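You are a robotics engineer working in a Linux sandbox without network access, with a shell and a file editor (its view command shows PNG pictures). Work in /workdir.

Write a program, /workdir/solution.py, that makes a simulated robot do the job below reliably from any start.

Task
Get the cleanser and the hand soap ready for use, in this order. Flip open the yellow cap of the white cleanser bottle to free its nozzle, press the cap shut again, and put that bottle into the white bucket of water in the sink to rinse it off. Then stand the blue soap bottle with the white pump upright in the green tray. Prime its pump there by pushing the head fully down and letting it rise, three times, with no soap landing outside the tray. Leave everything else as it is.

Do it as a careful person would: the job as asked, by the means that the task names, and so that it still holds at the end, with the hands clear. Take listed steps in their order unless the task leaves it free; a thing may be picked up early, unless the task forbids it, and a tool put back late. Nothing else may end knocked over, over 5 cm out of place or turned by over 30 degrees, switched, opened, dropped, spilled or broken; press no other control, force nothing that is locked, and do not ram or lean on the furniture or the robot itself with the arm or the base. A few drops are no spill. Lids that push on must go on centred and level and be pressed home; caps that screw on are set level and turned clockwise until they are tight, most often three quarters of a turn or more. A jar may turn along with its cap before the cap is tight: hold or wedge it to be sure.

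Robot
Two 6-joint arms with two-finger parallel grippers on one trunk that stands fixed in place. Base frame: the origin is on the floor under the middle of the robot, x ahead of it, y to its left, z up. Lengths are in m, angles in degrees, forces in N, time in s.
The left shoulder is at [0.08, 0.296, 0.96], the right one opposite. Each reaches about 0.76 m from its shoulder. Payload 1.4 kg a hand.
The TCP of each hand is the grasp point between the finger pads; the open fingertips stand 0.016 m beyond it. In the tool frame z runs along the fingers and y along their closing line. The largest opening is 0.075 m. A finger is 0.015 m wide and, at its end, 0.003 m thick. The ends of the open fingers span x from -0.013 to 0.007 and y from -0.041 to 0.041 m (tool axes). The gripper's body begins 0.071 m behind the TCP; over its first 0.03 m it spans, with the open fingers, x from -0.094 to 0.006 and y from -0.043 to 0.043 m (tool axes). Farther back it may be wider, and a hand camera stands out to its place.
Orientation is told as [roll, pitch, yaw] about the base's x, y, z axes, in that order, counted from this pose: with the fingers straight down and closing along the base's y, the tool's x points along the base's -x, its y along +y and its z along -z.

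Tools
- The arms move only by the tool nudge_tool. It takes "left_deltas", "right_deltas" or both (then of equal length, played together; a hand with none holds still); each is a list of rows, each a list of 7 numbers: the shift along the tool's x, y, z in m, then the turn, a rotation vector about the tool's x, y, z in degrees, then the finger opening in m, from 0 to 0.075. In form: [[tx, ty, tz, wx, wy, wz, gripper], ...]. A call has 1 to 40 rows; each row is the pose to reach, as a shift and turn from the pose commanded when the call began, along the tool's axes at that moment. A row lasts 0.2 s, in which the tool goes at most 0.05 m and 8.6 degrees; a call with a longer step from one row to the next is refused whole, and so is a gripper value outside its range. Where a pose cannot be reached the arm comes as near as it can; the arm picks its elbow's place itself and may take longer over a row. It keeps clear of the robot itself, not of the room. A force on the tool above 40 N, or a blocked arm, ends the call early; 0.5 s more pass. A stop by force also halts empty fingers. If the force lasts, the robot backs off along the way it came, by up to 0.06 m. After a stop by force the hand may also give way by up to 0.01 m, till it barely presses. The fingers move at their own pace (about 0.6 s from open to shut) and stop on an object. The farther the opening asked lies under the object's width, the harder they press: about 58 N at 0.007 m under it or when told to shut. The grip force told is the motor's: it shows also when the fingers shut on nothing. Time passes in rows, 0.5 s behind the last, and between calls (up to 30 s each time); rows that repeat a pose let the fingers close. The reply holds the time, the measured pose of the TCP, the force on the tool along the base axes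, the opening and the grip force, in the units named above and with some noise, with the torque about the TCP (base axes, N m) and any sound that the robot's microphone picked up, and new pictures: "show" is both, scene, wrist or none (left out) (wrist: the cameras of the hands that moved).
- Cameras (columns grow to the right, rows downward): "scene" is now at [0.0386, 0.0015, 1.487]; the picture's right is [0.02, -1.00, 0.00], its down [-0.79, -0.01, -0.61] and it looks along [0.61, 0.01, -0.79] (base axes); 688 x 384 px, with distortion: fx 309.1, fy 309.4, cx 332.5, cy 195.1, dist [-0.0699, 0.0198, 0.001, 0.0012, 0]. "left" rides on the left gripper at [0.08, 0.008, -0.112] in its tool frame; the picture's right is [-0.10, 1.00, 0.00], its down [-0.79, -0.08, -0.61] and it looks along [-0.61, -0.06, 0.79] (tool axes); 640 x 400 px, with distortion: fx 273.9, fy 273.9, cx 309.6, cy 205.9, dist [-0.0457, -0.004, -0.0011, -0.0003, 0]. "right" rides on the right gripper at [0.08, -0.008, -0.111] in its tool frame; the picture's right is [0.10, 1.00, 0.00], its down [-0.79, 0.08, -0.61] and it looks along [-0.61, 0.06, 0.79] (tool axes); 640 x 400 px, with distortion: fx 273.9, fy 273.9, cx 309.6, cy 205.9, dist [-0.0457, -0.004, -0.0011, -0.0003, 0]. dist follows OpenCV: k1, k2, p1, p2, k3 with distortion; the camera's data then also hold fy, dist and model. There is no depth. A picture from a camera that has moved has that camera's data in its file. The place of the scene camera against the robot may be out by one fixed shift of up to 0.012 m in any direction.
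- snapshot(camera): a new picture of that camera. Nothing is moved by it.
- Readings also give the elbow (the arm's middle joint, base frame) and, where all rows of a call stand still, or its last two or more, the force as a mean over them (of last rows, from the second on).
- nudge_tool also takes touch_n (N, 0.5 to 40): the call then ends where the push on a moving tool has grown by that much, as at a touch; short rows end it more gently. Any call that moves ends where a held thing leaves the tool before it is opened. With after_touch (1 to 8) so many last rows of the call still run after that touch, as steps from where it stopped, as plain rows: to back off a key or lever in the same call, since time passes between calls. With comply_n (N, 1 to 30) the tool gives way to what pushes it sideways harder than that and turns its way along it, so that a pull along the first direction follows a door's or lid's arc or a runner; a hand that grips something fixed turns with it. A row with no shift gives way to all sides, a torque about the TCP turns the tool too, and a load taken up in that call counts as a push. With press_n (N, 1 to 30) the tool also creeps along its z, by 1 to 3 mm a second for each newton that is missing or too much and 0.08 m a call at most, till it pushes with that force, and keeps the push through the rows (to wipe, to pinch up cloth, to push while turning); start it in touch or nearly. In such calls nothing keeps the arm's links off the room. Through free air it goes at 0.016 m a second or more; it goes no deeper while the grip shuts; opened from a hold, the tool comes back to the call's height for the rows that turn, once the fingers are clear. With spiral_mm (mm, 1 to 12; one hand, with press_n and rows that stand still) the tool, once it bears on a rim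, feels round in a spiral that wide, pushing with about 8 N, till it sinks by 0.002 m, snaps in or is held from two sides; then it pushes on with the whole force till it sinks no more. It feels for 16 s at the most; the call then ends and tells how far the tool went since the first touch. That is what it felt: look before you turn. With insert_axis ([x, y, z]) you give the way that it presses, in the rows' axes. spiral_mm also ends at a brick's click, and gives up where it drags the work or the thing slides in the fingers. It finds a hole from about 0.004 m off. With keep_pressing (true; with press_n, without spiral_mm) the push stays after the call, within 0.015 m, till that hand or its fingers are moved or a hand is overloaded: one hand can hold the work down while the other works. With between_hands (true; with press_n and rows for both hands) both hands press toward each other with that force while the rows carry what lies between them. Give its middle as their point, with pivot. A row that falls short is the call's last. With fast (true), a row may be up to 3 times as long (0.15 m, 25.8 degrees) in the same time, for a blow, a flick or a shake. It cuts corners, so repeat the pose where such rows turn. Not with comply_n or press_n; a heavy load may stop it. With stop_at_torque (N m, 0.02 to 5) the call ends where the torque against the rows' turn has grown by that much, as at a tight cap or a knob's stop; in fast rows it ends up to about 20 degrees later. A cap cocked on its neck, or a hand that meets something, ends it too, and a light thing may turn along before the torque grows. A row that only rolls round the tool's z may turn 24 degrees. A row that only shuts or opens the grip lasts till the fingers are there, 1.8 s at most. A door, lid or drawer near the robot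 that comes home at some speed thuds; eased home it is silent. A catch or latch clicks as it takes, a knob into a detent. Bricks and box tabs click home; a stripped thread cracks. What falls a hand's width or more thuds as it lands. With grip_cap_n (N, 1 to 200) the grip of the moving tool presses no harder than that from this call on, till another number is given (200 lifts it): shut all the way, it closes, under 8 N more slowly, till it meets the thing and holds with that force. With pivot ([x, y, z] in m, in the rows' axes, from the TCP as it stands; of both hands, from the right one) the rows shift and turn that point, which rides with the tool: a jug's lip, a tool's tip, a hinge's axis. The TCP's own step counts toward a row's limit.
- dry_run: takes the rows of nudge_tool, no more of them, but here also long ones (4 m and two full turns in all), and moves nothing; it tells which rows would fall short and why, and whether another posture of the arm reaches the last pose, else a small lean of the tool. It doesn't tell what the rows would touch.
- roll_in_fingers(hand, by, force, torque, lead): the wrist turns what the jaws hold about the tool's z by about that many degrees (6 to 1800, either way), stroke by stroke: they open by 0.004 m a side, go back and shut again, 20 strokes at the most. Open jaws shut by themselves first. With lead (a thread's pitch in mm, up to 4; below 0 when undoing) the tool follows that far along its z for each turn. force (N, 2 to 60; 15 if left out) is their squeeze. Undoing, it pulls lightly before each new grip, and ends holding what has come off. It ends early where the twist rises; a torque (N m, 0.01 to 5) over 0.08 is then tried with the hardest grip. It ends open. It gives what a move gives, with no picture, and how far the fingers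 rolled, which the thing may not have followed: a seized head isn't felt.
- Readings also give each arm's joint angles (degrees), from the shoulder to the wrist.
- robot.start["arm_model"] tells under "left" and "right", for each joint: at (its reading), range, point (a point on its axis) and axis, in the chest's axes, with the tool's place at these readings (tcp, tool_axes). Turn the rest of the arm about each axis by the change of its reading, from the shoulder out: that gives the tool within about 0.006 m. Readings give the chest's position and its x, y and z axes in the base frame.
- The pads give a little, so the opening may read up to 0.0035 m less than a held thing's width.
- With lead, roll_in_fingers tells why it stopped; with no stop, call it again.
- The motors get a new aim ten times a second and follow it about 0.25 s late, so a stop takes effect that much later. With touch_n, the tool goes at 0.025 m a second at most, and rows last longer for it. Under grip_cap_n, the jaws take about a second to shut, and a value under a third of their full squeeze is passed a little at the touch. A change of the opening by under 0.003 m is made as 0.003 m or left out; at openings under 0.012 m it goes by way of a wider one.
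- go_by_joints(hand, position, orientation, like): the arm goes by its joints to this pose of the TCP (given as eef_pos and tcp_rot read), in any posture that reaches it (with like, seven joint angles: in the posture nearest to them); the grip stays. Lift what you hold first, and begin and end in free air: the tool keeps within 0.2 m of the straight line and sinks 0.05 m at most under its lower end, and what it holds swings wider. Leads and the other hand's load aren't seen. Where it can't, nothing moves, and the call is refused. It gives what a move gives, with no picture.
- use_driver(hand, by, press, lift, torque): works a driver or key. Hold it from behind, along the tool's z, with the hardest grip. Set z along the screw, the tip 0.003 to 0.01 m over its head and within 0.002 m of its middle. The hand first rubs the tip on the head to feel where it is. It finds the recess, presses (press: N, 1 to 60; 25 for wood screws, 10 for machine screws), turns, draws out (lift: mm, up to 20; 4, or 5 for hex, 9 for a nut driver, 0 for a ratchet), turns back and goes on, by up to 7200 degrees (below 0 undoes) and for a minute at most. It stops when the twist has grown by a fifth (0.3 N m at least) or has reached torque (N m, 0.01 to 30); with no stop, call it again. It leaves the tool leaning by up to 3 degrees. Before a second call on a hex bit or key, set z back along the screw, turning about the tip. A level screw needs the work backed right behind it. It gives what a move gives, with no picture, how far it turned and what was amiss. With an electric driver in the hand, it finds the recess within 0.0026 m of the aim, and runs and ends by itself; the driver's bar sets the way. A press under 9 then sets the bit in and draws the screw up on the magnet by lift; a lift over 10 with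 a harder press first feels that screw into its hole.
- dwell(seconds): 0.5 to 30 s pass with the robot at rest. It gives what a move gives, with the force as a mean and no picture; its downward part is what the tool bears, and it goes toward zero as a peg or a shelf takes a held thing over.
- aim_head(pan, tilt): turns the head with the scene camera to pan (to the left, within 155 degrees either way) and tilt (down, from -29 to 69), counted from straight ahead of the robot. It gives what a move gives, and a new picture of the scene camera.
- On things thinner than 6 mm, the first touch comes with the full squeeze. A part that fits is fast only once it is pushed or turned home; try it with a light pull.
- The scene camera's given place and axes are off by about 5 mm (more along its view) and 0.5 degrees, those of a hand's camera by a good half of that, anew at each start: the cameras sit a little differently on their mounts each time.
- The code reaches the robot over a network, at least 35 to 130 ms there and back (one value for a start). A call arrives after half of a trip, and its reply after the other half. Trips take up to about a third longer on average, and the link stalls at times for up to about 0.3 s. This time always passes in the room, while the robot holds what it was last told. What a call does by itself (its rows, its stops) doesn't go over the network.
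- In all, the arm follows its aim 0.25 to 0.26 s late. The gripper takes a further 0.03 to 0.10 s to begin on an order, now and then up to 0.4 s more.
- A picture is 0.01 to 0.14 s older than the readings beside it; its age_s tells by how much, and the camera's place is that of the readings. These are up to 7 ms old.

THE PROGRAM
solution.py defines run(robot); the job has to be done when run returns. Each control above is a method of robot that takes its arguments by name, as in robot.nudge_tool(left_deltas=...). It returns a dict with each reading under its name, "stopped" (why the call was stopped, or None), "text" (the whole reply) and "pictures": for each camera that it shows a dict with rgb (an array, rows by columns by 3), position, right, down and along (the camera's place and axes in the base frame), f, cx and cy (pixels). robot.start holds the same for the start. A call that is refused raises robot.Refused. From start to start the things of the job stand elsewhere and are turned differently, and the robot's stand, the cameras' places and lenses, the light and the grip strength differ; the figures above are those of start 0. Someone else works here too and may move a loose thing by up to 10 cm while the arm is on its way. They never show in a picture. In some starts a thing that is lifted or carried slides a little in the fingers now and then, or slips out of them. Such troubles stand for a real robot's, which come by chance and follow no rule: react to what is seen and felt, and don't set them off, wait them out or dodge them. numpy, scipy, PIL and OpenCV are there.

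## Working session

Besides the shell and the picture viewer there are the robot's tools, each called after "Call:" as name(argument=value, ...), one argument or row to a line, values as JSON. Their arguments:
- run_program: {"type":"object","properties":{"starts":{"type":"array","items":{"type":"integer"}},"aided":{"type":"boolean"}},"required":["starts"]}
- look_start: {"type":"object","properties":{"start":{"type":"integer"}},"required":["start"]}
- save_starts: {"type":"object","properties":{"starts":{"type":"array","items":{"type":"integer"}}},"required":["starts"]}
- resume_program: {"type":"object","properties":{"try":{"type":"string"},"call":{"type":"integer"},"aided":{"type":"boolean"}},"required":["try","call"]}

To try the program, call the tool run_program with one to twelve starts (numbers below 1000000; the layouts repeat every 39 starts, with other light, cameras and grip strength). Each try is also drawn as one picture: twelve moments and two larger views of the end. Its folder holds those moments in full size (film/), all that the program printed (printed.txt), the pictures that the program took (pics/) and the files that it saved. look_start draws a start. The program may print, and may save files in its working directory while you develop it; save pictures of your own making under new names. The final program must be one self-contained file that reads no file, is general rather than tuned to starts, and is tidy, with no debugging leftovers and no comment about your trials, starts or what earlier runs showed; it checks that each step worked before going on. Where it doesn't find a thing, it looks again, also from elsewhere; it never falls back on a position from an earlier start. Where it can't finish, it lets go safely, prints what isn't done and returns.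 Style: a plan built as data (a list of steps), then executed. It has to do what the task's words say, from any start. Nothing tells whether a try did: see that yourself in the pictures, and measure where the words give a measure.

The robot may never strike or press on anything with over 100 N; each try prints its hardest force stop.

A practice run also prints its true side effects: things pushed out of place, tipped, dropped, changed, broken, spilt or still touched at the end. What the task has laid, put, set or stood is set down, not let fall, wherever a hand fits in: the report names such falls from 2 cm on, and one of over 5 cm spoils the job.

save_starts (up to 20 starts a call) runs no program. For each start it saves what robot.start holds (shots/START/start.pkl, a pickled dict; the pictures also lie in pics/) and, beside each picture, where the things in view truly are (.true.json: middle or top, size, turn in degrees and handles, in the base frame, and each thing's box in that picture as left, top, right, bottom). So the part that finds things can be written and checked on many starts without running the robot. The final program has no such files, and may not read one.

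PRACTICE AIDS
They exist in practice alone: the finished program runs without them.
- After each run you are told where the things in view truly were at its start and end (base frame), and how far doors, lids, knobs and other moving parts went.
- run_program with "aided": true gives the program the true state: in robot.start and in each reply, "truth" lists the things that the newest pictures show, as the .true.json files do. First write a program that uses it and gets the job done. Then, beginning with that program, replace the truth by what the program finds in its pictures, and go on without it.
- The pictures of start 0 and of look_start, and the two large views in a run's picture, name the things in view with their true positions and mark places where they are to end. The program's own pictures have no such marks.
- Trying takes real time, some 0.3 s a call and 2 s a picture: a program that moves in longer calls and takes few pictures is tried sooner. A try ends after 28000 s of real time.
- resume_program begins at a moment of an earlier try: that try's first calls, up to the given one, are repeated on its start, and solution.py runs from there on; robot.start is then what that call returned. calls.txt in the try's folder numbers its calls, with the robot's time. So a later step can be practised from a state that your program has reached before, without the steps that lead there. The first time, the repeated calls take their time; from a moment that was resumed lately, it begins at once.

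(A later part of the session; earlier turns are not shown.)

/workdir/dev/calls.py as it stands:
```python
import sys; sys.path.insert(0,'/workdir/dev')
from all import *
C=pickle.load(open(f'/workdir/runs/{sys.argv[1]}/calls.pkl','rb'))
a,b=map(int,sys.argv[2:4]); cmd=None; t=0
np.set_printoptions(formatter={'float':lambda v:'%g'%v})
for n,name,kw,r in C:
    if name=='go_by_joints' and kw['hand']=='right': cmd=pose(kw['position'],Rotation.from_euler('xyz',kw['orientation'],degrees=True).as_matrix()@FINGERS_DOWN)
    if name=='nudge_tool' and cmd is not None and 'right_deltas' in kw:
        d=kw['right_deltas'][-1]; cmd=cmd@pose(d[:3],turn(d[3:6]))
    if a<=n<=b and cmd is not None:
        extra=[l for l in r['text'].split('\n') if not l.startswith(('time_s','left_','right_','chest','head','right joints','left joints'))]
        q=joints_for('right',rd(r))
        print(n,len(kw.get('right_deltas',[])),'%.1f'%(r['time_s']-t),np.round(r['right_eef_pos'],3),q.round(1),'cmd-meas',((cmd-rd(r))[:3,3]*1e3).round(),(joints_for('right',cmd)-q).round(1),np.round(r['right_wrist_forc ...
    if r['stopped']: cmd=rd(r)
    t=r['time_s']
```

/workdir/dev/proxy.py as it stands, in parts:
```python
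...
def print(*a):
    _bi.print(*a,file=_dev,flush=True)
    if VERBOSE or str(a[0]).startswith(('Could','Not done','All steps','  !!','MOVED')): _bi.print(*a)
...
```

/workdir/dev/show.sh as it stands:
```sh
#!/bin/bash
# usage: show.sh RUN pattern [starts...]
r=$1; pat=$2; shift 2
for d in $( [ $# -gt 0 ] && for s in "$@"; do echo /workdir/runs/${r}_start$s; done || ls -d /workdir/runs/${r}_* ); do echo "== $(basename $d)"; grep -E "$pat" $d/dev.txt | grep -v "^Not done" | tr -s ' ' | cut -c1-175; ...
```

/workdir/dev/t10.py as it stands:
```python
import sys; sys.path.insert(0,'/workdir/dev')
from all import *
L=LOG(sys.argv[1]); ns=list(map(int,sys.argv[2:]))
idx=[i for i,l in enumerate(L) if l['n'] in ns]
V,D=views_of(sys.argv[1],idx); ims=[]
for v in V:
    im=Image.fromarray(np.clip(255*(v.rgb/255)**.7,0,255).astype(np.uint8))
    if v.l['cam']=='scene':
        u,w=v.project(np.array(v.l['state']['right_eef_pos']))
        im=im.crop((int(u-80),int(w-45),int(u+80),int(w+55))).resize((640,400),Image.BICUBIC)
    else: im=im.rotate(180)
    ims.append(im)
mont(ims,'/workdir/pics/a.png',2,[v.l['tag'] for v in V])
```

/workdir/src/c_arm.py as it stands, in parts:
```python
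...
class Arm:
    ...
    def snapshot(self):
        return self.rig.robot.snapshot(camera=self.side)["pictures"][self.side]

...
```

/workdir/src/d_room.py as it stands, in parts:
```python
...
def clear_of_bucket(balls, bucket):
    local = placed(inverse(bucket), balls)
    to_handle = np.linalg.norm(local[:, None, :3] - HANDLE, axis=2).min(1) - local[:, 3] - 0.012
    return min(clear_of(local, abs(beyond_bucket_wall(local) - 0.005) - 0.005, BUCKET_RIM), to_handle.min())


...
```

```bash
cd /workdir && dev/show.sh 039 'pushed|risen' | awk '/==/{printf "\n%s ",$2} /pushed/{printf "P%s ",$2} /risen/{printf "r%s %s%s%s%s ",$4,$6,$7,$8,$9}'; echo; dev/show.sh 039 ' S | H |Could|collar|!!|MOVED|bucket plan|down|~~' 118 127 | grep -v risen
```

```text
039_start118 P0.0085 r-0.0009 [4.1-0.61.4] P0.0085 r-0.0004 [2.4-0.83. P0.0085 r-0.0005 [3.30.12.1]nozzle 
039_start127 P0.0087 r-0.0007 [3.0.8-0.5] P0.0086 r-0.0004 [2.40.90.1]nozzle P0.0087 r-0.0001 [0.81.10.7]nozzle 
039_start128 P0.0085 r-0.0009 [4.7-2.1.8] P0.0084 r-0.0005 [4.6-1.22.7] P0.0084 r-0.0 [5.-1.2.4] 
039_start135 P0.0087 r-0.0001 [6.3-0.63.4] P0.0084 r-0.0005 [4.4-1.54. P0.0086 r-0.0003 [5.7-0.33.3] 
039_start136 P0.0105 r0.0008 [6.-4.50.3] P0.0099 r0.0023 [1.3-3.2.9] P0.0100 r0.0003 [5.8-3.4-0.1] 
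039_start146 P0.0093 r0.0002 [3.6-3.1-0. P0.0092 r-0.0001 [4.2-2.2-0.6] P0.0087 r-0.0001 [4.2-1.7-0.1] 
039_start149 P0.0087 r-0.0008 [2.-1.0.8] P0.0086 r-0.0012 [1.90.10.7]nozzle P0.0084 r-0.0001 [-0.8-0.22.6]nozzle 
039_start154 P0.0084 r-0.001 [4.5-0.2-0.8] P0.0087 r-0.0004 [3.1-0.50.1] P0.0079 r-0.0005 [5.2-0.8-1.3] 
== 039_start118
 ~~ 71 click
bucket plan 0.012 [30.428 0.007] [ 0.722 -0.01 32.876 -5.342] clear 0.002
 T 89 lid 0.3 [0.739, -0.004, 0.753] 37.0 6 down at [ 0.724 -0.005 0.856] err [ 2.1 4.6 11.6] lag 0.024 w 0.0427 [0.753, 0.079, 0.751]
 S 100 from head err [ 18.6 -13.8 0.4] nozzle 42 [0.78, -0.218, 0.894] 0 []
 S 106 placed rough [-2. 1.] err [ 3.1 -0.3 -0.6] nozzle 2 [0.78, -0.218, 0.894] 0 [0.43, 0.33]
collar grip -1 17 cost 0.16 clear 0.009 nozzle -39
Could not stand the soap in the tray: the soap is not where it was
 S 115 from head err [ 18.6 -10.8 0.4] nozzle 42 [0.78, -0.218, 0.894] 0 [0.35]
 S 121 placed rough [4. 4.] err [ 2.7 -0.1 0.6] nozzle 2 [0.78, -0.218, 0.894] 0 [0.41, 0.34]
collar grip 0 17 cost 0.06 clear 0.012 nozzle -40
Could not stand the soap in the tray: the soap is not where it was
 S 130 from head err [ 21.6 -10.8 0.4] nozzle 42 [0.78, -0.218, 0.894] 0 [0.35]
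 S 136 placed rough [8. 7.] err [ 1.9 -0.3 0.5] nozzle 2 [0.78, -0.218, 0.894] 0 [0.38, 0.38]
collar grip 0 17 cost 0.04 clear 0.012 nozzle -40
 S 139 sighted err [1.7 3.4 0.8] nozzle 2 [0.78, -0.218, 0.894] 0 [0.34, 0.15]
 H 151 err [-1.1 -2.8 6.5] axis true [4. 3.] seen [-0. 0.] nozzle 7 [0.986, 1.123] 0.0262
 T 152 lid -0.0 [0.75, -0.008, 0.729] 38.0 0 down at [ 0.52 -0.372 1.032] err [ 0.8 -0.8 4.8] lag 0.014 w 0.0262 [0.753, 0.079, 0.751]
 H 153 err [ 0.2 -3.3 -0.6] axis true [3. 3.] seen [0. 0.] nozzle 7 [0.918, 1.054] 0.0262
 S 165 placed rough [ -1. -10.] err [-2.8 0.3 3.7] nozzle 4 [0.519, -0.377, 0.984] 0 [0.33, 0.57, 0.4]
 S 169 sighted err [-2. 1.4 4.4] nozzle 4 [0.519, -0.377, 0.984] 0 [0.61, 0.47]
 S 181 sighted err [ 4. -0.9 1.3] nozzle 4 [0.517, -0.377, 0.984] 0 [0.63, 0.91]
 S 196 sighted err [ 2.3 -1.1 2.9] nozzle 5 [0.514, -0.376, 0.984] 0 [0.64, 0.86]
== 039_start127
 T 45 lid -0.0 [0.642, -0.26, 0.931] -175.0 0 down at [ 0.675 -0.254 1.024] err [-2.7 2.3 -1.5] lag 0.007 w 0.0433 [0.703, 0.029, 0.751]
 ~~ 90 click
bucket plan 0.003 [34.893 0.007] [ 0.704 -0.062 33.45 -2.691] clear 0.002
 T 108 lid -0.0 [0.678, -0.061, 0.749] -149.0 3 down at [ 0.708 -0.055 0.849] err [ 3.8 6.7 13.7] lag 0.021 w 0.0426 [0.703, 0.029, 0.751]
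 S 118 from head err [ 17.7 -12.3 0.3] nozzle -11 [0.756, -0.249, 0.894] 0 []
 S 124 placed rough [ 7. -3.] err [ 7.6 -0.6 1.3] nozzle -3 [0.756, -0.249, 0.894] 0 [0.41, 0.37]
collar grip 2 8 cost 0.14 clear 0.015 nozzle 6
 S 127 sighted err [ 7.6 -0. 1.4] nozzle -3 [0.756, -0.249, 0.894] 0 [0.43, 0.62]
 !! 132 stopped in row 6 (right hand): the held thing left the tool; the commanded pose is now the measured one
Could not stand the soap in the tray: stopped in row 6 (right hand): the held thing left the tool; the commanded pose is now the measured one
MOVED 136 183.8 hand soap bottle [0.743, -0.247, 0.895] 173.0 [0.724, -0.249, 0.896] 172.0
MOVED 137 184.6 hand soap bottle [0.724, -0.249, 0.896] 172.0 [0.736, -0.249, 0.895] 173.0
 S 141 from head err [16.7 -8.3 0.3] nozzle -12 [0.742, -0.25, 0.894] 0 []
 S 150 placed rough [11. 14.] err [3. 1.7 1.9] nozzle 12 [0.742, -0.25, 0.894] 0 [0.35, 0.19, 0.38]
collar grip 2 12 cost 0.02 clear 0.015 nozzle 22
 S 153 sighted err [ 3.5 -0.5 0. ] nozzle 12 [0.742, -0.25, 0.894] 0 [0.4, 0.71]
 H 165 err [ 1.8 -0.8 5.3] axis true [0. 0.] seen [-1. -0.] nozzle 12 [0.987, 1.119] 0.0259
 T 166 lid -0.0 [0.685, -0.063, 0.729] -150.0 0 down at [ 0.505 -0.398 1.035] err [ 0.9 -1.5 3.6] lag 0.013 w 0.0259 [0.702, 0.029, 0.751]
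 H 167 err [4.1 0.6 0.3] axis true [-1. 1.] seen [0. 0.] nozzle 12 [0.918, 1.05] 0.0259
 S 179 placed rough [ 0. -6.] err [-4. 1.5 2.5] nozzle 4 [0.477, -0.402, 0.984] 0 [0.26, 0.5, 0.43]
 S 183 sighted err [-3.6 1.8 2.9] nozzle 4 [0.477, -0.402, 0.984] 0 [0.59, 0.66]
 S 198 sighted err [ 3.1 0.8 -0.3] nozzle 5 [0.476, -0.402, 0.984] 0 [0.67, 0.91]
 S 209 sighted err [2.5 0.9 0.2] nozzle 5 [0.476, -0.401, 0.984] 0 [0.68, 0.88]
```

```bash
cd /workdir && python3 dev/calls.py 039_start127 128 141 | cut -c1-220; python3 dev/t10.py 039_start118 109 139
```

```text
128 2 1.5 [0.728 -0.254 0.944] [4.9 -42.7 63.9 -6.3 -3.5 -1] cmd-meas [1 -3 -10] [-0.2 1 0.3 -1 -0.1 0.4] [0 -1 1] 
129 5 1.7 [0.775 -0.251 0.92] [4.7 -28.8 43.6 -0.5 -3.1 -1] cmd-meas [0 -2 -9] [-0.2 1 -0.5 0.4 0.1 0.2] [-11 -1 1] 
130 2 1.0 [0.775 -0.252 0.914] [4.6 -28.2 43.4 -0.3 -3.1 -1] cmd-meas [0 -1 -8] [-0.1 0.8 -0.3 0.2 0.1 -0.2] [-6 -0 1] 
131 2 1.3 [0.775 -0.251 0.915] [4.7 -28.2 43.4 -0.3 -3 -1.1] cmd-meas [0 -1 -8] [-0.1 0.8 -0.4 0.2 0.1 -0.1] [-4 0 1] 
132 9 2.4 [0.735 -0.254 1.046] [4.8 -47.8 53.1 5 -3.2 -1.1] cmd-meas [-27 -2 64] [0.1 -7.9 -0.8 7.8 -0.1 -0.1] [1 -0 -0] stopped in row 6 (right hand): the held thing left the tool;
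133 8 2.1 [0.772 -0.249 0.961] [4.9 -33.5 46.3 -1.8 -3.2 -1.2] cmd-meas [-3 -1 -27] [-0.1 1.8 -0.2 1.8 0.3 -0.1] [-12 -0 2] 
134 1 0.8 [0.771 -0.25 0.962] [4.8 -33.6 46.5 -2 -3.1 -1.2] cmd-meas [-2 -0 -27] [-0 1.9 -0.4 1.9 0.3 -0.1] [-4 -1 3] 
135 2 1.2 [0.772 -0.251 0.962] [4.8 -33.6 46.6 -2.3 -3.1 -1.3] cmd-meas [-3 0 -28] [0 1.9 -0.5 2.2 0.2 -0] [-3 0 3] 
136 2 1.0 [0.728 -0.254 0.967] [4.9 -44.9 67.1 -12.5 -3.3 -1.3] cmd-meas [-8 3 -23] [0.4 0.4 0.4 3.7 -0.4 0.1] [6 -0 -0] 
137 0 0.8 [0.727 -0.253 0.964] [4.9 -44.8 67.5 -12.8 -3.5 -1.3] cmd-meas [1 -0 3] [-0.1 -0 -0.4 0.3 0.2 0] [-1 -0 2] 
138 32 7.2 [0.279 -0.454 1.083] [-43.3 -104.7 82.6 83.6 20 -27.4] cmd-meas [-3 1 -1] [-0.1 -0.4 0.4 0.5 -0.2 -0.3] [3 -1 3] 
139 0 0.8 [0.296 -0.47 1.098] [-43.4 -104.1 80.8 79.1 20 -27.4] cmd-meas [4 0 2] [0.2 0.1 -0.2 -0.8 0.5 0.8] [-3 1 -4] 
140 0 1.1 [0.297 -0.47 1.098] [-43.4 -104.1 80.8 78.9 20.3 -27.1] cmd-meas [3 0 2] [0.3 0.1 -0.2 -0.6 0.3 0.5] [-1 0 -2] 
141 0 1.3 [0.297 -0.47 1.098] [-43.4 -104.1 80.8 78.9 20.3 -27.1] cmd-meas [3 0 2] [0.2 0.1 -0.2 -0.6 0.3 0.5] [-2 1 -2] 
```

View /workdir/pics/a.png

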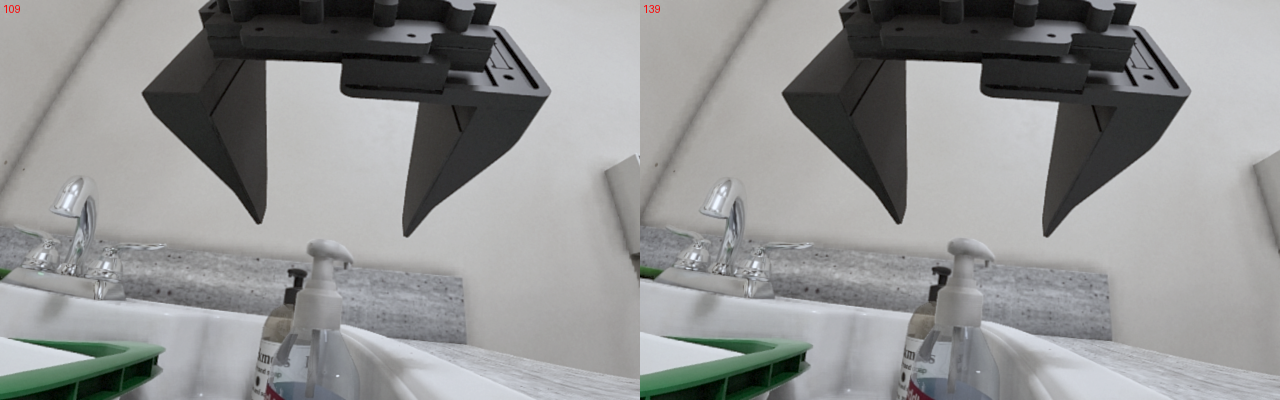

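```bash
cd /workdir && python3 dev/calls.py 039_start118 86 96 | cut -c1-220; sed -n 86,96p runs/039_start118/calls.txt; cat > solution.py <<'EOF'
def run(robot):
    def show(r):
        t=robot.snapshot(camera='right')['truth']
        print(r['time_s'],r['stopped'],r.get('heard'),r['right_eef_pos'],r['right_grip_width'],r['right_grasp_force'],[(x['name'],x.get('centre'),x.get('now'),x.get('tilt')) for x in t if 'cleanser' in x['name']])
    show(robot.start)
    for f in (8,5,3,2,1):
        show(robot.nudge_tool(right_deltas=[[0]*7]*2,grip_cap_n=f))
    show(robot.nudge_tool(right_deltas=[[0]*6+[0.054]]*2,grip_cap_n=200))
EOF
```

```text
86 2 1.4 [0.61 -0.208 1.039] [10.3 -68.6 71.5 25.8 -2.8 0.9] cmd-meas [-1 -1 0] [-0.1 -0.2 0.2 -0 0.1 -0.3] [1 0 -0] 
87 7 2.1 [0.603 -0.208 1.147] [10.5 -57.8 26 65.3 -3.3 1.5] cmd-meas [10 3 54] [0.2 -1 -4 -5 -0.4 0.4] [-11 -2 -16] 
88 0 1.2 [0.603 -0.208 1.148] [10.5 -57.7 25.7 65.4 -3.3 1.5] cmd-meas [10 3 54] [0.2 -1.1 -3.7 -5.1 -0.4 0.3] [-7 -3 -13] 
89 36 8.1 [0.728 -0.007 0.865] [21.9 -14.4 20.9 16.2 9.8 -6.8] cmd-meas [-3 -8 -23] [-0.5 0.4 2.8 -1.3 -0.2 1.2] [11 5 3] 
92 2 2.2 [0.727 -0.006 0.864] [22 -14.6 21 16.7 10.2 -8.6] cmd-meas [-2 -9 -22] [-0.6 0.5 2.8 -1.8 -0.6 3] [-2 -2 0] right hand out of reach, approached as far as the arm can: r
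93 2 1.1 [0.727 -0.006 0.864] [22 -14.6 21 16.7 10.2 -8.5] cmd-meas [-2 -9 -22] [-0.6 0.5 2.8 -1.8 -0.6 3] [-2 -1 1] 
94 1 0.9 [0.729 -0.006 0.868] [21.8 -16.6 26.9 9.8 10.6 -8.4] cmd-meas [-2 -7 -19] [-0.4 2.3 -3.3 4.5 -1 2.9] [10 5 2] 
95 20 4.6 [0.639 -0.04 1.138] [24.4 -54.9 39.2 31.2 -0.5 -2.1] cmd-meas [9 -2 14] [-0.5 6.6 -15.7 10.3 -0.8 2.3] [4 1 0] 
96 0 0.9 [0.639 -0.041 1.137] [24.4 -54.8 39 31.4 -0.5 -2.2] cmd-meas [-0 1 1] [0.1 -0.1 0.1 -0.2 -0.1 0] [4 0 1] 
86 117.8 s nudge_tool
87 119.9 s nudge_tool
88 121.1 s aim_head
89 129.2 s nudge_tool
90 129.3 s snapshot
91 129.5 s snapshot
92 131.4 s nudge_tool
93 132.5 s nudge_tool
94 133.4 s nudge_tool
95 138.0 s nudge_tool
96 138.9 s go_by_joints
```

Call:
resume_program(
  try="039_start118",
  call=89,
  aided=true,
)

```text
start 118: the program ran to its end; ended at 138 s after 13 calls; force stops 0; side effects: bucket handle is still touched; bucket is still touched; picture: runs/040_start118/film.png
truly, at the start (base frame, m): cream cleanser flip lid middle [0.613, -0.207, 1.038], turned to -0.0 degrees (shut 0.0, open 150.0); cream cleanser middle [0.613, -0.207, 0.931], turned 10.0 degrees; bucket middle [0.753, 0.079, 0.751], turned -84.0 degrees; hand soap bottle middle [0.78, -0.218, 0.894], turned 119.0 degrees; hand soap pump middle [0.782, -0.22, 0.976], slid to -0.0 (shut 0.0, open 0.009); peg tray middle [0.571, -0.371, 0.934], turned -179.0 degrees; measuring cup middle [0.827, 0.412, 0.957], turned -63.0 degrees
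truly, at the end (base frame, m): cream cleanser middle [0.721, 0.004, 0.729], turned 37.0 degrees; bucket middle [0.753, 0.079, 0.751], turned -84.0 degrees; hand soap bottle middle [0.78, -0.218, 0.894], turned 119.0 degrees; peg tray top [0.571, -0.371, 0.918], turned -179.0 degrees; hand soap pump middle [0.782, -0.22, 0.976], slid to -0.0 (shut 0.0, open 0.009); bucket handle middle [0.767, -0.056, 0.886], turned to 0.1 degrees (shut 0.0, open 164.0); swivel spout middle [0.914, 0.088, 1.019], turned to 35.5 degrees (shut -35.0, open 60.0); cold tap handle middle [0.977, 0.075, 0.969], turned to 0.0 degrees (shut 0.0, open 80.0); castile soap bottle middle [0.951, -0.184, 0.897], turned -90.0 degrees; castile soap pump middle [0.946, -0.183, 0.98], slid to -0.0 (shut 0.0, open 0.009); hot tap handle middle [0.976, 0.188, 0.969], turned to 0.0 degrees (shut 0.0, open 80.0); silicone scrubber middle [0.984, 0.294, 0.935], turned -90.0 degrees; peg tray middle [0.571, -0.371, 0.934], turned -179.0 degrees; measuring cup middle [0.827, 0.412, 0.957], turned -63.0 degrees
truly, parts that move: cream cleanser flip lid turns from 0 (shut) to 150 (open) degrees: -0 at the start, -0 to 144 on the way, -0 at the end; hand soap pump slides from 0 (shut) to 9 (open) mm: -0 at the start, -0 to -0 on the way, -0 at the end; outlet reset button slides from 0 (shut) to 2 (open) mm: -0 at the start, -0 to -0 on the way, -0 at the end; soil level dial turns from 0 (shut) to 114 (open) degrees: 76 at the start, 76 to 76 on the way, 76 at the end; swivel spout turns from -35 (shut) to 60 (open) degrees: 35.5 at the start, 35.5 to 35.5 on the way, 35.5 at the end; washer lid turns from 0 (shut) to 103 (open) degrees: -0 at the start, -0 to -0 on the way, -0 at the end; wash temperature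 dial turns from 0 (shut) to 114 (open) degrees: 76 at the start, 76 to 76 on the way, 76 at the end; bucket handle turns from 0 (shut) to 164 (open) degrees: -0 at the start, -0 to 0.1 on the way, 0.1 at the end
129.2 None None [0.7285, -0.0069, 0.865] 0.0427 56.2 [('cream cleanser flip lid', [0.728, -0.006, 0.86], 0.3, None), ('cream cleanser', [0.739, -0.004, 0.753], None, 6)]
130.4 None None [0.7284, -0.0072, 0.8643] 0.0432 8.8 [('cream cleanser flip lid', [0.729, -0.006, 0.859], 0.4, None), ('cream cleanser', [0.727, -0.009, 0.751], None, 2)]
131.7 None None [0.7284, -0.0072, 0.8643] 0.0432 8.7 [('cream cleanser flip lid', [0.728, -0.006, 0.859], 0.4, None), ('cream cleanser', [0.727, -0.009, 0.751], None, 2)]
133.9 stopped in row 2 (right hand): the held thing left the tool; the commanded pose is now the measured one None [0.7288, -0.006, 0.866] 0.0243 0.0 [('cream cleanser flip lid', [0.723, 0.001, 0.837], -0.0, None), ('cream cleanser', [0.721, 0.002, 0.729], None, 1)]
135.2 None None [0.7283, -0.0054, 0.8652] 0.0003 0.0 [('cream cleanser flip lid', [0.721, 0.003, 0.836], -0.0, None), ('cream cleanser', [0.72, 0.004, 0.729], None, 0)]
136.4 None None [0.7284, -0.0056, 0.8656] 0.0 43.4 [('cream cleanser flip lid', [0.721, 0.003, 0.836], -0.0, None), ('cream cleanser', [0.72, 0.004, 0.729], None, 0)]
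138.0 None None [0.728, -0.0054, 0.8661] 0.0537 0.1 [('cream cleanser flip lid', [0.721, 0.003, 0.836], -0.0, None), ('cream cleanser', [0.721, 0.004, 0.729], None, 0)]
```

```bash
cd /workdir && for r in 036 039; do dev/show.sh $r 'bucket plan|in bucket|least bend|^off' | sed 's/mount.*D \[/D [/; s/tray.*//' ; done; cat dev/t12.py dev/t13.py
```

```text
== 036_start33
least bend 36.0
least bend 36.0
off [-0. 1.2 -2.4 -4.1 1.2 0.8] D [27.1 2. -1.1] tab -4 bucket ([-1.0, 1.0], 1.2) 
bucket plan 0.0 [38.16 0.007] [ 0.653 -0.012 34.259 0.118] clear 0.004
 T 90 lid -0.0 [0.622, -0.016, 0.74] 43.0 2 in bucket at [ 0.653 -0.008 0.841] err [0. 3.7 8.3] lag 0.021 w 0.0427 [0.652, 0.079, 0.751]
== 036_start50
least bend 21.9
least bend 22.9
off [-0. 0.9 -1.9 1.6 0.5 0.3] D [ 0.8 1.1 -0.2] tab -4 bucket ([-4.0, -2.0], 0.4) 
bucket plan 0.0 [38.767 0.007] [ 0.672 -0.016 33.288 -0.449] clear 0.004
 T 88 lid 0.3 [0.676, -0.017, 0.736] 38.0 3 in bucket at [ 0.674 -0.012 0.843] err [2.6 3.2 9.4] lag 0.023 w 0.0425 [0.702, 0.079, 0.751]
== 036_start79
least bend 21.9
least bend 22.8
off [ 0. 1.1 -1.7 2.6 1. 0.3] D [-3.7 2. -0.7] tab -2 bucket ([-3.0, -2.0], -1.5) 
bucket plan 0.011 [31.441 0.007] [ 0.721 -0.01 31.565 -5.883] clear 0.002
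 T 87 lid 0.1 [0.739, -0.002, 0.754] 37.0 7 in bucket at [ 0.723 -0.005 0.857] err [ 2. 4.4 13.8] lag 0.025 w 0.0429 [0.753, 0.079, 0.751]
== 036_start88
least bend 36.0
least bend 36.0
off [ 0. 0.8 -2. -5.3 0.3 1.4] D [31.7 2.1 -0.9] tab 3 bucket ([-1.0, -1.0], -0.3) 
off [ 0. 0.8 -2. -5.3 0.3 1.4] D [31. 2.3 -1. ] tab 4 bucket ([-1.0, -1.0], -0.3) 
bucket plan 0.01 [34.269 0.007] [ 0.71 -0.063 31.531 -3.752] clear 0.002
 T 109 lid -0.0 [0.684, -0.063, 0.754] -152.0 5 in bucket at [ 0.712 -0.059 0.855] err [ 2. 3.7 13.9] lag 0.020 w 0.0429 [0.702, 0.029, 0.751]
== 036_start98
least bend 21.5
least bend 22.6
off [ 0. 0.7 -1.4 0.7 -0. -1.2] D [ 4.8 -1.3 -0.3] tab -3 bucket ([-1.0, -1.0], 0.8) 
bucket plan 0.0 [37.417 0.007] [ 0.679 -0.017 35.15 0.815] clear 0.004
 T 86 lid 0.1 [0.672, -0.016, 0.732] 41.0 2 in bucket at [ 0.678 -0.014 0.839] err [-0.9 2.9 5.8] lag 0.019 w 0.0427 [0.702, 0.079, 0.751]
== 039_start118
least bend 22.8
least bend 22.9
off [ 0. 0.9 -1.4 2.4 1. 0.2] D [-3.6 2.8 -0.4] tab -2 bucket ([-4.0, -2.0], -0.5) 
bucket plan 0.012 [30.428 0.007] [ 0.722 -0.01 32.876 -5.342] clear 0.002
 T 91 lid 0.3 [0.739, -0.004, 0.753] 37.0 6 in bucket at [ 0.724 -0.005 0.856] err [ 2.1 4.6 11.6] lag 0.024 w 0.0427 [0.753, 0.079, 0.751]
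== 039_start127
least bend 36.0
least bend 36.0
off [-0. 0.6 -1.8 -5.3 0.4 1.5] D [30.2 2.2 -0.6] tab 3 bucket ([-2.0, -1.0], -0.7) 
off [-0. 0.6 -1.8 -5.3 0.4 1.5] D [30.3 2.3 -0.3] tab 3 bucket ([-2.0, -1.0], -0.7) 
bucket plan 0.003 [34.893 0.007] [ 0.704 -0.062 33.45 -2.691] clear 0.002
 T 110 lid -0.0 [0.678, -0.061, 0.749] -149.0 3 in bucket at [ 0.708 -0.055 0.849] err [ 3.8 6.7 13.7] lag 0.021 w 0.0426 [0.703, 0.029, 0.751]
== 039_start128
least bend 22.0
least bend 23.4
off [ 0. 1.1 -2. 1.5 0.5 0.6] D [ 1.4 1.7 -0.6] tab -4 bucket ([-1.0, -1.0], -0.2) 
bucket plan 0.0 [38.509 0.007] [ 0.676 -0.015 38.766 -0.544] clear 0.004
 T 93 lid 0.3 [0.673, -0.015, 0.73] 44.0 2 in bucket at [ 0.675 -0.01 0.838] err [-0.8 4.7 4.9] lag 0.019 w 0.0428 [0.702, 0.079, 0.751]
== 039_start135
least bend 21.2
least bend 21.8
off [-0. 0.9 -1.7 1.6 0.9 -1. ] D [-0.6 3.3 -0.4] tab -1 bucket ([-4.0, -2.0], -0.0) 
bucket plan 0.0 [31.824 0.009] [ 0.662 0.059 6.827 -2.87 ] clear 0.010
 T 87 lid 0.0 [0.668, 0.059, 0.73] 8.0 2 in bucket at [0.663 0.06 0.832] err [1.4 1.2 1.7] lag 0.008 w 0.0428 [0.703, 0.029, 0.751]
== 039_start136
least bend 27.0
least bend 26.4
off [ 0. 1.4 -1.7 3. 2.5 -0.7] D [-1.7 7.9 -1.3] tab -4 bucket ([-3.0, 1.0], 0.3) 
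bucket plan 0.0 [30.439 0.009] [ 0.662 0.069 11.895 -3.598] clear 0.008
 T 90 lid -0.0 [0.677, 0.06, 0.73] 18.0 2 in bucket at [0.663 0.069 0.832] err [0.5 0.2 0.6] lag 0.007 w 0.0427 [0.703, 0.029, 0.751]
== 039_start146
least bend 33.2
least bend 32.1
off [ 0. 0.8 -0.4 3.8 1.3 -0.3] D [-11.6 4.1 -0.4] tab 3 bucket ([-1.0, -0.0], 0.1) 
bucket plan 0.0 [26.429 0.013] [ 0.68 0.046 47.025 -2.836] clear 0.027
 T 88 lid -0.0 [0.693, 0.039, 0.729] -138.0 1 in bucket at [0.68 0.046 0.825] err [ 0.4 0.1 -1.3] lag 0.006 w 0.0420 [0.653, 0.029, 0.751]
== 039_start149
least bend 26.3
least bend 27.0
off [ 0. 0.9 -1.6 1.9 -1.6 -5.3] D [ 3. -8.4 -0.1] tab 3 bucket ([1.0, -4.0], -3.0) 
bucket plan 0.0 [25.427 0.01 ] [ 0.654 0.096 57.264 -3.795] clear 0.012
 T 82 lid -0.0 [0.659, 0.105, 0.73] -129.0 2 in bucket at [0.654 0.097 0.83 ] err [-0.1 0.5 0.8] lag 0.007 w 0.0428 [0.653, 0.079, 0.751]
== 039_start154
least bend 32.4
least bend 32.8
off [-0. 0.9 -1.8 -1.5 -1.4 -2.2] D [15.2 -6.2 -0.3] tab -5 bucket ([-2.0, -2.0], -0.5) 
bucket plan 0.0 [42. 0.007] [ 0.621 0.026 5.477 -0.881] clear 0.007
 T 87 lid -0.0 [0.605, 0.032, 0.729] 10.0 1 in bucket at [0.622 0.027 0.836] err [0.9 1.1 1.9] lag 0.009 w 0.0428 [0.653, 0.079, 0.751]
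import sys; sys.path.insert(0,'/workdir/dev')
from all import *
import glob
def cases():
  for d in sorted(glob.glob('/workdir/runs/0[2-9]*')):
    try:
        off,mount,told,D,sh=pickle.load(open(d+'/cal.pkl','rb')); C=pickle.load(open(d+'/calls.pkl','rb'))
    except Exception: continue
    for n,name,kw,r in C:
        T={t['name']:t for t in r.get('truth') or []}
        if r['right_eef_pos'][2]<.91 and r['right_eef_pos'][0]>.5 and r['right_grasp_force']>20 and 'bucket' in T and 'cream cleanser' in T:
            F=chain('right',joints_for('right',rd(r))+off)[0]; b=T['bucket']; B=upright(b['centre'][0]+D[0],b['centre'][1]+D[1],b['yaw'])
            c=T['cream cleanser']['centre']; l=T.get('cream cleanser flip lid',{}).get('centre')
            yield d[-11:],F,B,c[2]-.729,D,l
def parts(o):
    y=o/2
    P={'finger':[(0,s*(y+.002),.010,.007) for s in(1,-1)]+[(.001,s*(y+t*.029*(.016-z)/.071),z,.005) for s in(1,-1) for t in(0.1,1) for z in np.linspace(0,-.052,7)],
    'plate':[(.001,yy,-.076,.005) for yy in np.linspace(-.038,.038,11)]+[(x,s*.038,-.076,.005) for s in(1,-1) for x in(-.007,-.015,-.023)],
    'motor':[(-.044,0,z,.03) for z in(-.09,-.11,-.13)],
    'stalk':[(x,-.004,-.118,.005) for x in np.arange(-.01,.08,.005)]}
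    return {k:np.array(v) for k,v in P.items()}
if __name__=='__main__':
  corners = np.array([[0.005, 0.147], [0.098, 0.143], [0.175, 0.078], [0.175, -0.078],[.098,-.143],[.005,-.147]])
  line=np.vstack([np.linspace(a,b,40) for a,b in zip(corners,corners[1:])]); HH=np.c_[line,.867+.137*line[:,0]]
  for d,F,B,h,D,l in cases():
    o=[]
    for k,b in parts(.043).items():
        L=placed(inverse(B)@F,b)
        o+=[(np.linalg.norm(L[:,None,:3]-HH,axis=2).min(1)-L[:,3]).min(),clear_of(L,abs(beyond_bucket_wall(L)-.005)-.005,BUCKET_RIM)]
    if h>.003 or min(o)<.008: print(d,'high %2.0f'%(h*1e3),'H/R finger,plate,motor,stalk',(np.array(o)*1e3).round().astype(int).reshape(-1,2).tolist(),'lid in tool',None if l is None else (apply(inverse(F),l+D)*1e3).round())
from t7 import *
from multiprocessing import Pool
import io,contextlib
def f(a):
    o=io.StringIO(); t=time.process_time()
    with contextlib.redirect_stdout(o): j=job(*a); W=j.way_into_bucket()
    return f"{a} {o.getvalue().strip()[12:]} {[round(1e3*j.room.hand_clearance(w,.055,False)) for w in W[-2:-7:-1]]} {time.process_time()-t:.0f}s"
with Pool(4) as p:
    for r in p.map(f,[(s,D,b) for s in (1,20,11,10,19,33,22) for D,b in ((0,23),(.012,27),(.03,35))]): print(r)
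```

View /workdir/runs/040_start118/film.png

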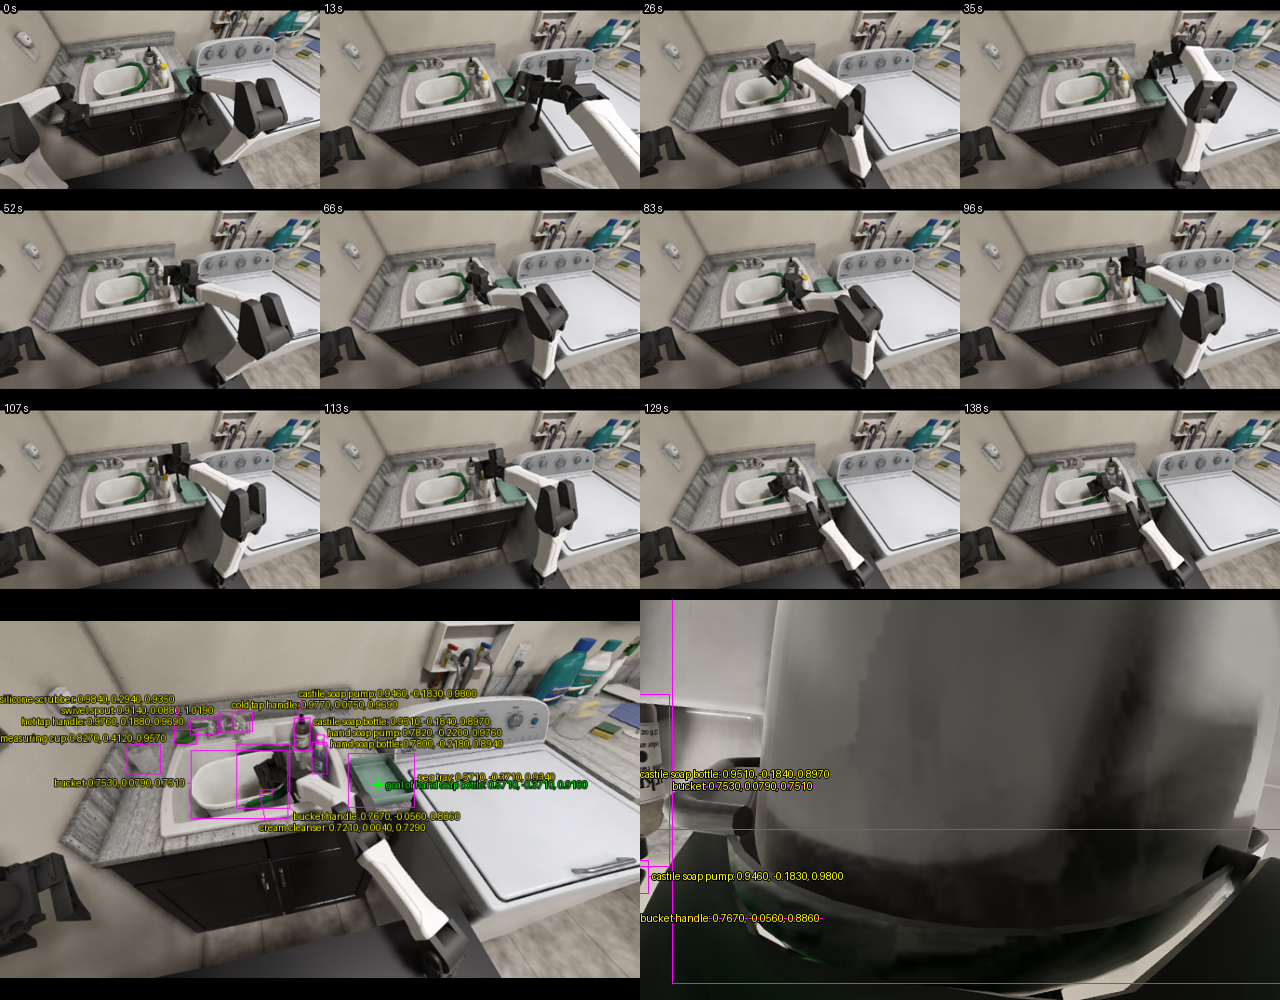

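```bash
cd /workdir/dev && sed -i 's/Pool(4)/Pool(2)/' t13.py && python3 t13.py > /tmp/a.txt; sed -i 's/local\[:, 3\] - 0.012$/local[:, 3] - 0.019/' ../src/d_room.py; python3 t13.py > /tmp/b.txt; sed -i 's/local\[:, 3\] - 0.019$/local[:, 3] - 0.012/' ../src/d_room.py; paste -d'\n' /tmp/a.txt /tmp/b.txt | tr -s ' '; python3 t12.py | grep "^03[69]\|^3[69]"
```

```text
(1, 0, 23) 0.027 [29.002 0.007] [ 0.721 0.003 32.495 -5.753] clear 0.003 [10, 20, 24, 31, 38] 3s
(1, 0, 23) 0.031 [29.32 0.007] [ 0.706 0.028 17.991 -5.462] clear 0.003 [10, 14, 18, 21, 26] 3s
(1, 0.012, 27) 0.038 [32.453 0.007] [ 0.703 0.013 22.998 -6.378] clear 0.004 [14, 16, 19, 22, 25] 3s
(1, 0.012, 27) 0.04 [30.222 0.007] [ 0.699 0.035 20.084 -6.758] clear 0.003 [8, 11, 15, 20, 24] 3s
(1, 0.03, 35) 0.04 [32.551 0.007] [ 0.699 0.019 28.911 -8. ] clear -0.003 [2, 5, 10, 15, 18] 3s
(1, 0.03, 35) 0.04 [31.606 0.007] [ 0.697 0.035 28.643 -8. ] clear -0.003 [1, 4, 9, 13, 17] 3s
(20, 0, 23) 0.0 [38.555 0.007] [ 0.674 -0.015 32.96 -0.093] clear 0.004 [4, 12, 26, 37, 48] 3s
(20, 0, 23) 0.009 [38.608 0.007] [ 0.656 0.02 6.465 -1.639] clear 0.003 [10, 16, 18, 23, 28] 3s
(20, 0.012, 27) 0.005 [35.401 0.007] [ 0.686 -0.01 29.256 -0.005] clear 0.003 [4, 15, 26, 34, 41] 3s
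(20, 0.012, 27) 0.015 [35.425 0.007] [ 0.67 0.022 6.5 -3.661] clear 0.003 [11, 16, 17, 21, 27] 3s
(20, 0.03, 35) 0.022 [29.41 0.007] [ 0.708 -0.005 30.385 -4.866] clear 0.002 [6, 17, 24, 30, 43] 3s
(20, 0.03, 35) 0.03 [29.58 0.007] [ 0.686 0.027 18.402 -3.818] clear 0.003 [11, 14, 18, 21, 27] 3s
(11, 0, 23) 0.0 [41.578 0.008] [ 0.674 -0.015 33.293 -1.749] clear 0.005 [3, 12, 26, 40, 43] 3s
(11, 0, 23) 0.007 [41.751 0.007] [ 0.656 0.019 10.336 -3.389] clear 0.003 [11, 17, 19, 25, 28] 3s
(11, 0.012, 27) 0.004 [39.113 0.007] [ 0.686 -0.01 29.07 -3.884] clear 0.003 [4, 15, 27, 38, 35] 3s
(11, 0.012, 27) 0.015 [37.888 0.007] [ 0.669 0.02 9.407 -4.856] clear 0.003 [11, 16, 18, 23, 27] 3s
(11, 0.03, 35) 0.013 [30.833 0.007] [ 0.709 -0.01 28.242 -5.419] clear 0.001 [1, 13, 24, 30, 38] 3s
(11, 0.03, 35) 0.029 [31.546 0.007] [ 0.685 0.027 17.778 -5.676] clear 0.003 [11, 15, 18, 21, 26] 3s
(10, 0, 23) 0.0 [28.095 0.012] [ 0.669 0.041 3.254 -0.334] clear 0.006 [8, 17, 20, 20, 24] 3s
(10, 0, 23) 0.0 [30.902 0.008] [ 0.665 0.064 10.019 -3.376] clear 0.008 [10, 14, 18, 18, 22] 3s
(10, 0.012, 27) 0.0 [40.538 0.007] [ 0.687 -0.066 36.833 -1.095] clear 0.005 [2, 11, 26, 39, 50] 3s
(10, 0.012, 27) 0.002 [30.495 0.007] [ 0.673 0.049 6.079 -4.966] clear 0.003 [5, 15, 14, 14, 21] 3s
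(10, 0.03, 35) 0.012 [35.112 0.007] [ 0.695 -0.045 9.735 -2.038] clear 0.003 [11, 19, 22, 25, 27] 3s
(10, 0.03, 35) 0.016 [35.112 0.007] [ 0.688 -0.028 6.266 -3.27 ] clear 0.003 [11, 16, 17, 21, 26] 3s
(19, 0, 23) 0.0 [28.095 0.012] [ 0.669 0.041 3.254 -0.334] clear 0.006 [8, 17, 20, 20, 24] 3s
(19, 0, 23) 0.0 [30.902 0.008] [ 0.665 0.064 10.019 -3.376] clear 0.008 [10, 14, 18, 18, 22] 3s
(19, 0.012, 27) 0.0 [42. 0.009] [ 0.686 -0.066 32.664 -2.209] clear 0.004 [3, 11, 26, 40, 43] 3s
(19, 0.012, 27) 0.002 [30.495 0.007] [ 0.673 0.049 6.079 -4.966] clear 0.003 [5, 15, 14, 14, 21] 3s
(19, 0.03, 35) 0.011 [37.948 0.007] [ 0.695 -0.045 9.796 -4.765] clear 0.003 [10, 19, 22, 25, 26] 3s
(19, 0.03, 35) 0.015 [37.676 0.007] [ 0.688 -0.029 6.33 -5.806] clear 0.003 [11, 16, 17, 22, 25] 3s
(33, 0, 23) 0.0 [25.523 0.009] [ 0.654 0.105 57.522 -3.998] clear 0.011 [14, 19, 22, 23, 23] 3s
(33, 0, 23) 0.0 [32.478 0.009] [ 0.615 0.107 5.957 -2.834] clear 0.009 [12, 15, 15, 15, 21] 3s
(33, 0.012, 27) 0.0 [42. 0.007] [ 0.619 0.044 5.999 -1.364] clear 0.006 [10, 14, 19, 26, 29] 3s
(33, 0.012, 27) 0.0 [28.79 0.009] [ 0.629 0.126 17.315 -3.622] clear 0.005 [5, 12, 16, 15, 18] 3s
(33, 0.03, 35) 0.0 [39.156 0.007] [ 0.655 -0.015 39.655 -0.169] clear 0.004 [3, 11, 26, 38, 53] 3s
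(33, 0.03, 35) 0.008 [39.215 0.007] [ 0.635 0.02 6.406 -1.238] clear 0.003 [8, 12, 16, 21, 27] 3s
(22, 0, 23) 0.0 [42. 0.01] [0.612 0.046 7.139 1.155] clear 0.017 [17, 19, 24, 28, 29] 3s
(22, 0, 23) 0.0 [42. 0.01] [0.612 0.046 7.139 1.155] clear 0.017 [17, 19, 24, 28, 29] 3s
(22, 0.012, 27) 0.0 [36.416 0.011] [0.625 0.051 5.27 1.486] clear 0.014 [15, 18, 24, 28, 29] 3s
(22, 0.012, 27) 0.0 [36.416 0.011] [0.625 0.051 5.27 1.486] clear 0.014 [15, 18, 24, 28, 29] 3s
(22, 0.03, 35) 0.0 [35.464 0.011] [ 0.648 0.031 19.739 1.061] clear 0.010 [15, 25, 30, 30, 29] 3s
(22, 0.03, 35) 0.0 [35.464 0.011] [ 0.648 0.031 19.739 1.061] clear 0.010 [15, 25, 30, 30, 29] 3s
036_start33 high 11 H/R finger,plate,motor,stalk [[27, 14], [18, 6], [34, 32], [14, 17]] lid in tool [-1. -0. -8.]
036_start50 high  7 H/R finger,plate,motor,stalk [[23, 12], [14, 5], [33, 31], [18, 21]] lid in tool [-0.  1. -1.]
036_start79 high 25 H/R finger,plate,motor,stalk [[24, 11], [11, 1], [27, 27], [16, 19]] lid in tool [-4.  1.  0.]
036_start88 high 25 H/R finger,plate,motor,stalk [[20, 15], [14, 9], [34, 34], [16, 18]] lid in tool [-1.  0. -7.]
036_start98 high  3 H/R finger,plate,motor,stalk [[26, 12], [16, 3], [31, 30], [16, 19]] lid in tool [-0.  0. -1.]
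39_start118 high 24 H/R finger,plate,motor,stalk [[24, 11], [11, 1], [26, 26], [16, 18]] lid in tool [-4.  1.  0.]
39_start127 high 20 H/R finger,plate,motor,stalk [[26, 13], [16, 3], [31, 29], [14, 17]] lid in tool [-4.  1. -9.]
39_start128 high  1 H/R finger,plate,motor,stalk [[27, 10], [18, 2], [29, 28], [15, 17]] lid in tool [1. 1. 1.]
39_start135 high  1 H/R finger,plate,motor,stalk [[61, 27], [39, 7], [45, 11], [25, 11]] lid in tool [-4.  2. -1.]
39_start136 high  1 H/R finger,plate,motor,stalk [[65, 23], [43, 4], [42, 9], [20, 8]] lid in tool [-6. -4.  5.]
39_start154 high  0 H/R finger,plate,motor,stalk [[42, 19], [30, 4], [48, 26], [18, 27]] lid in tool [ 0. -1. -1.]
```

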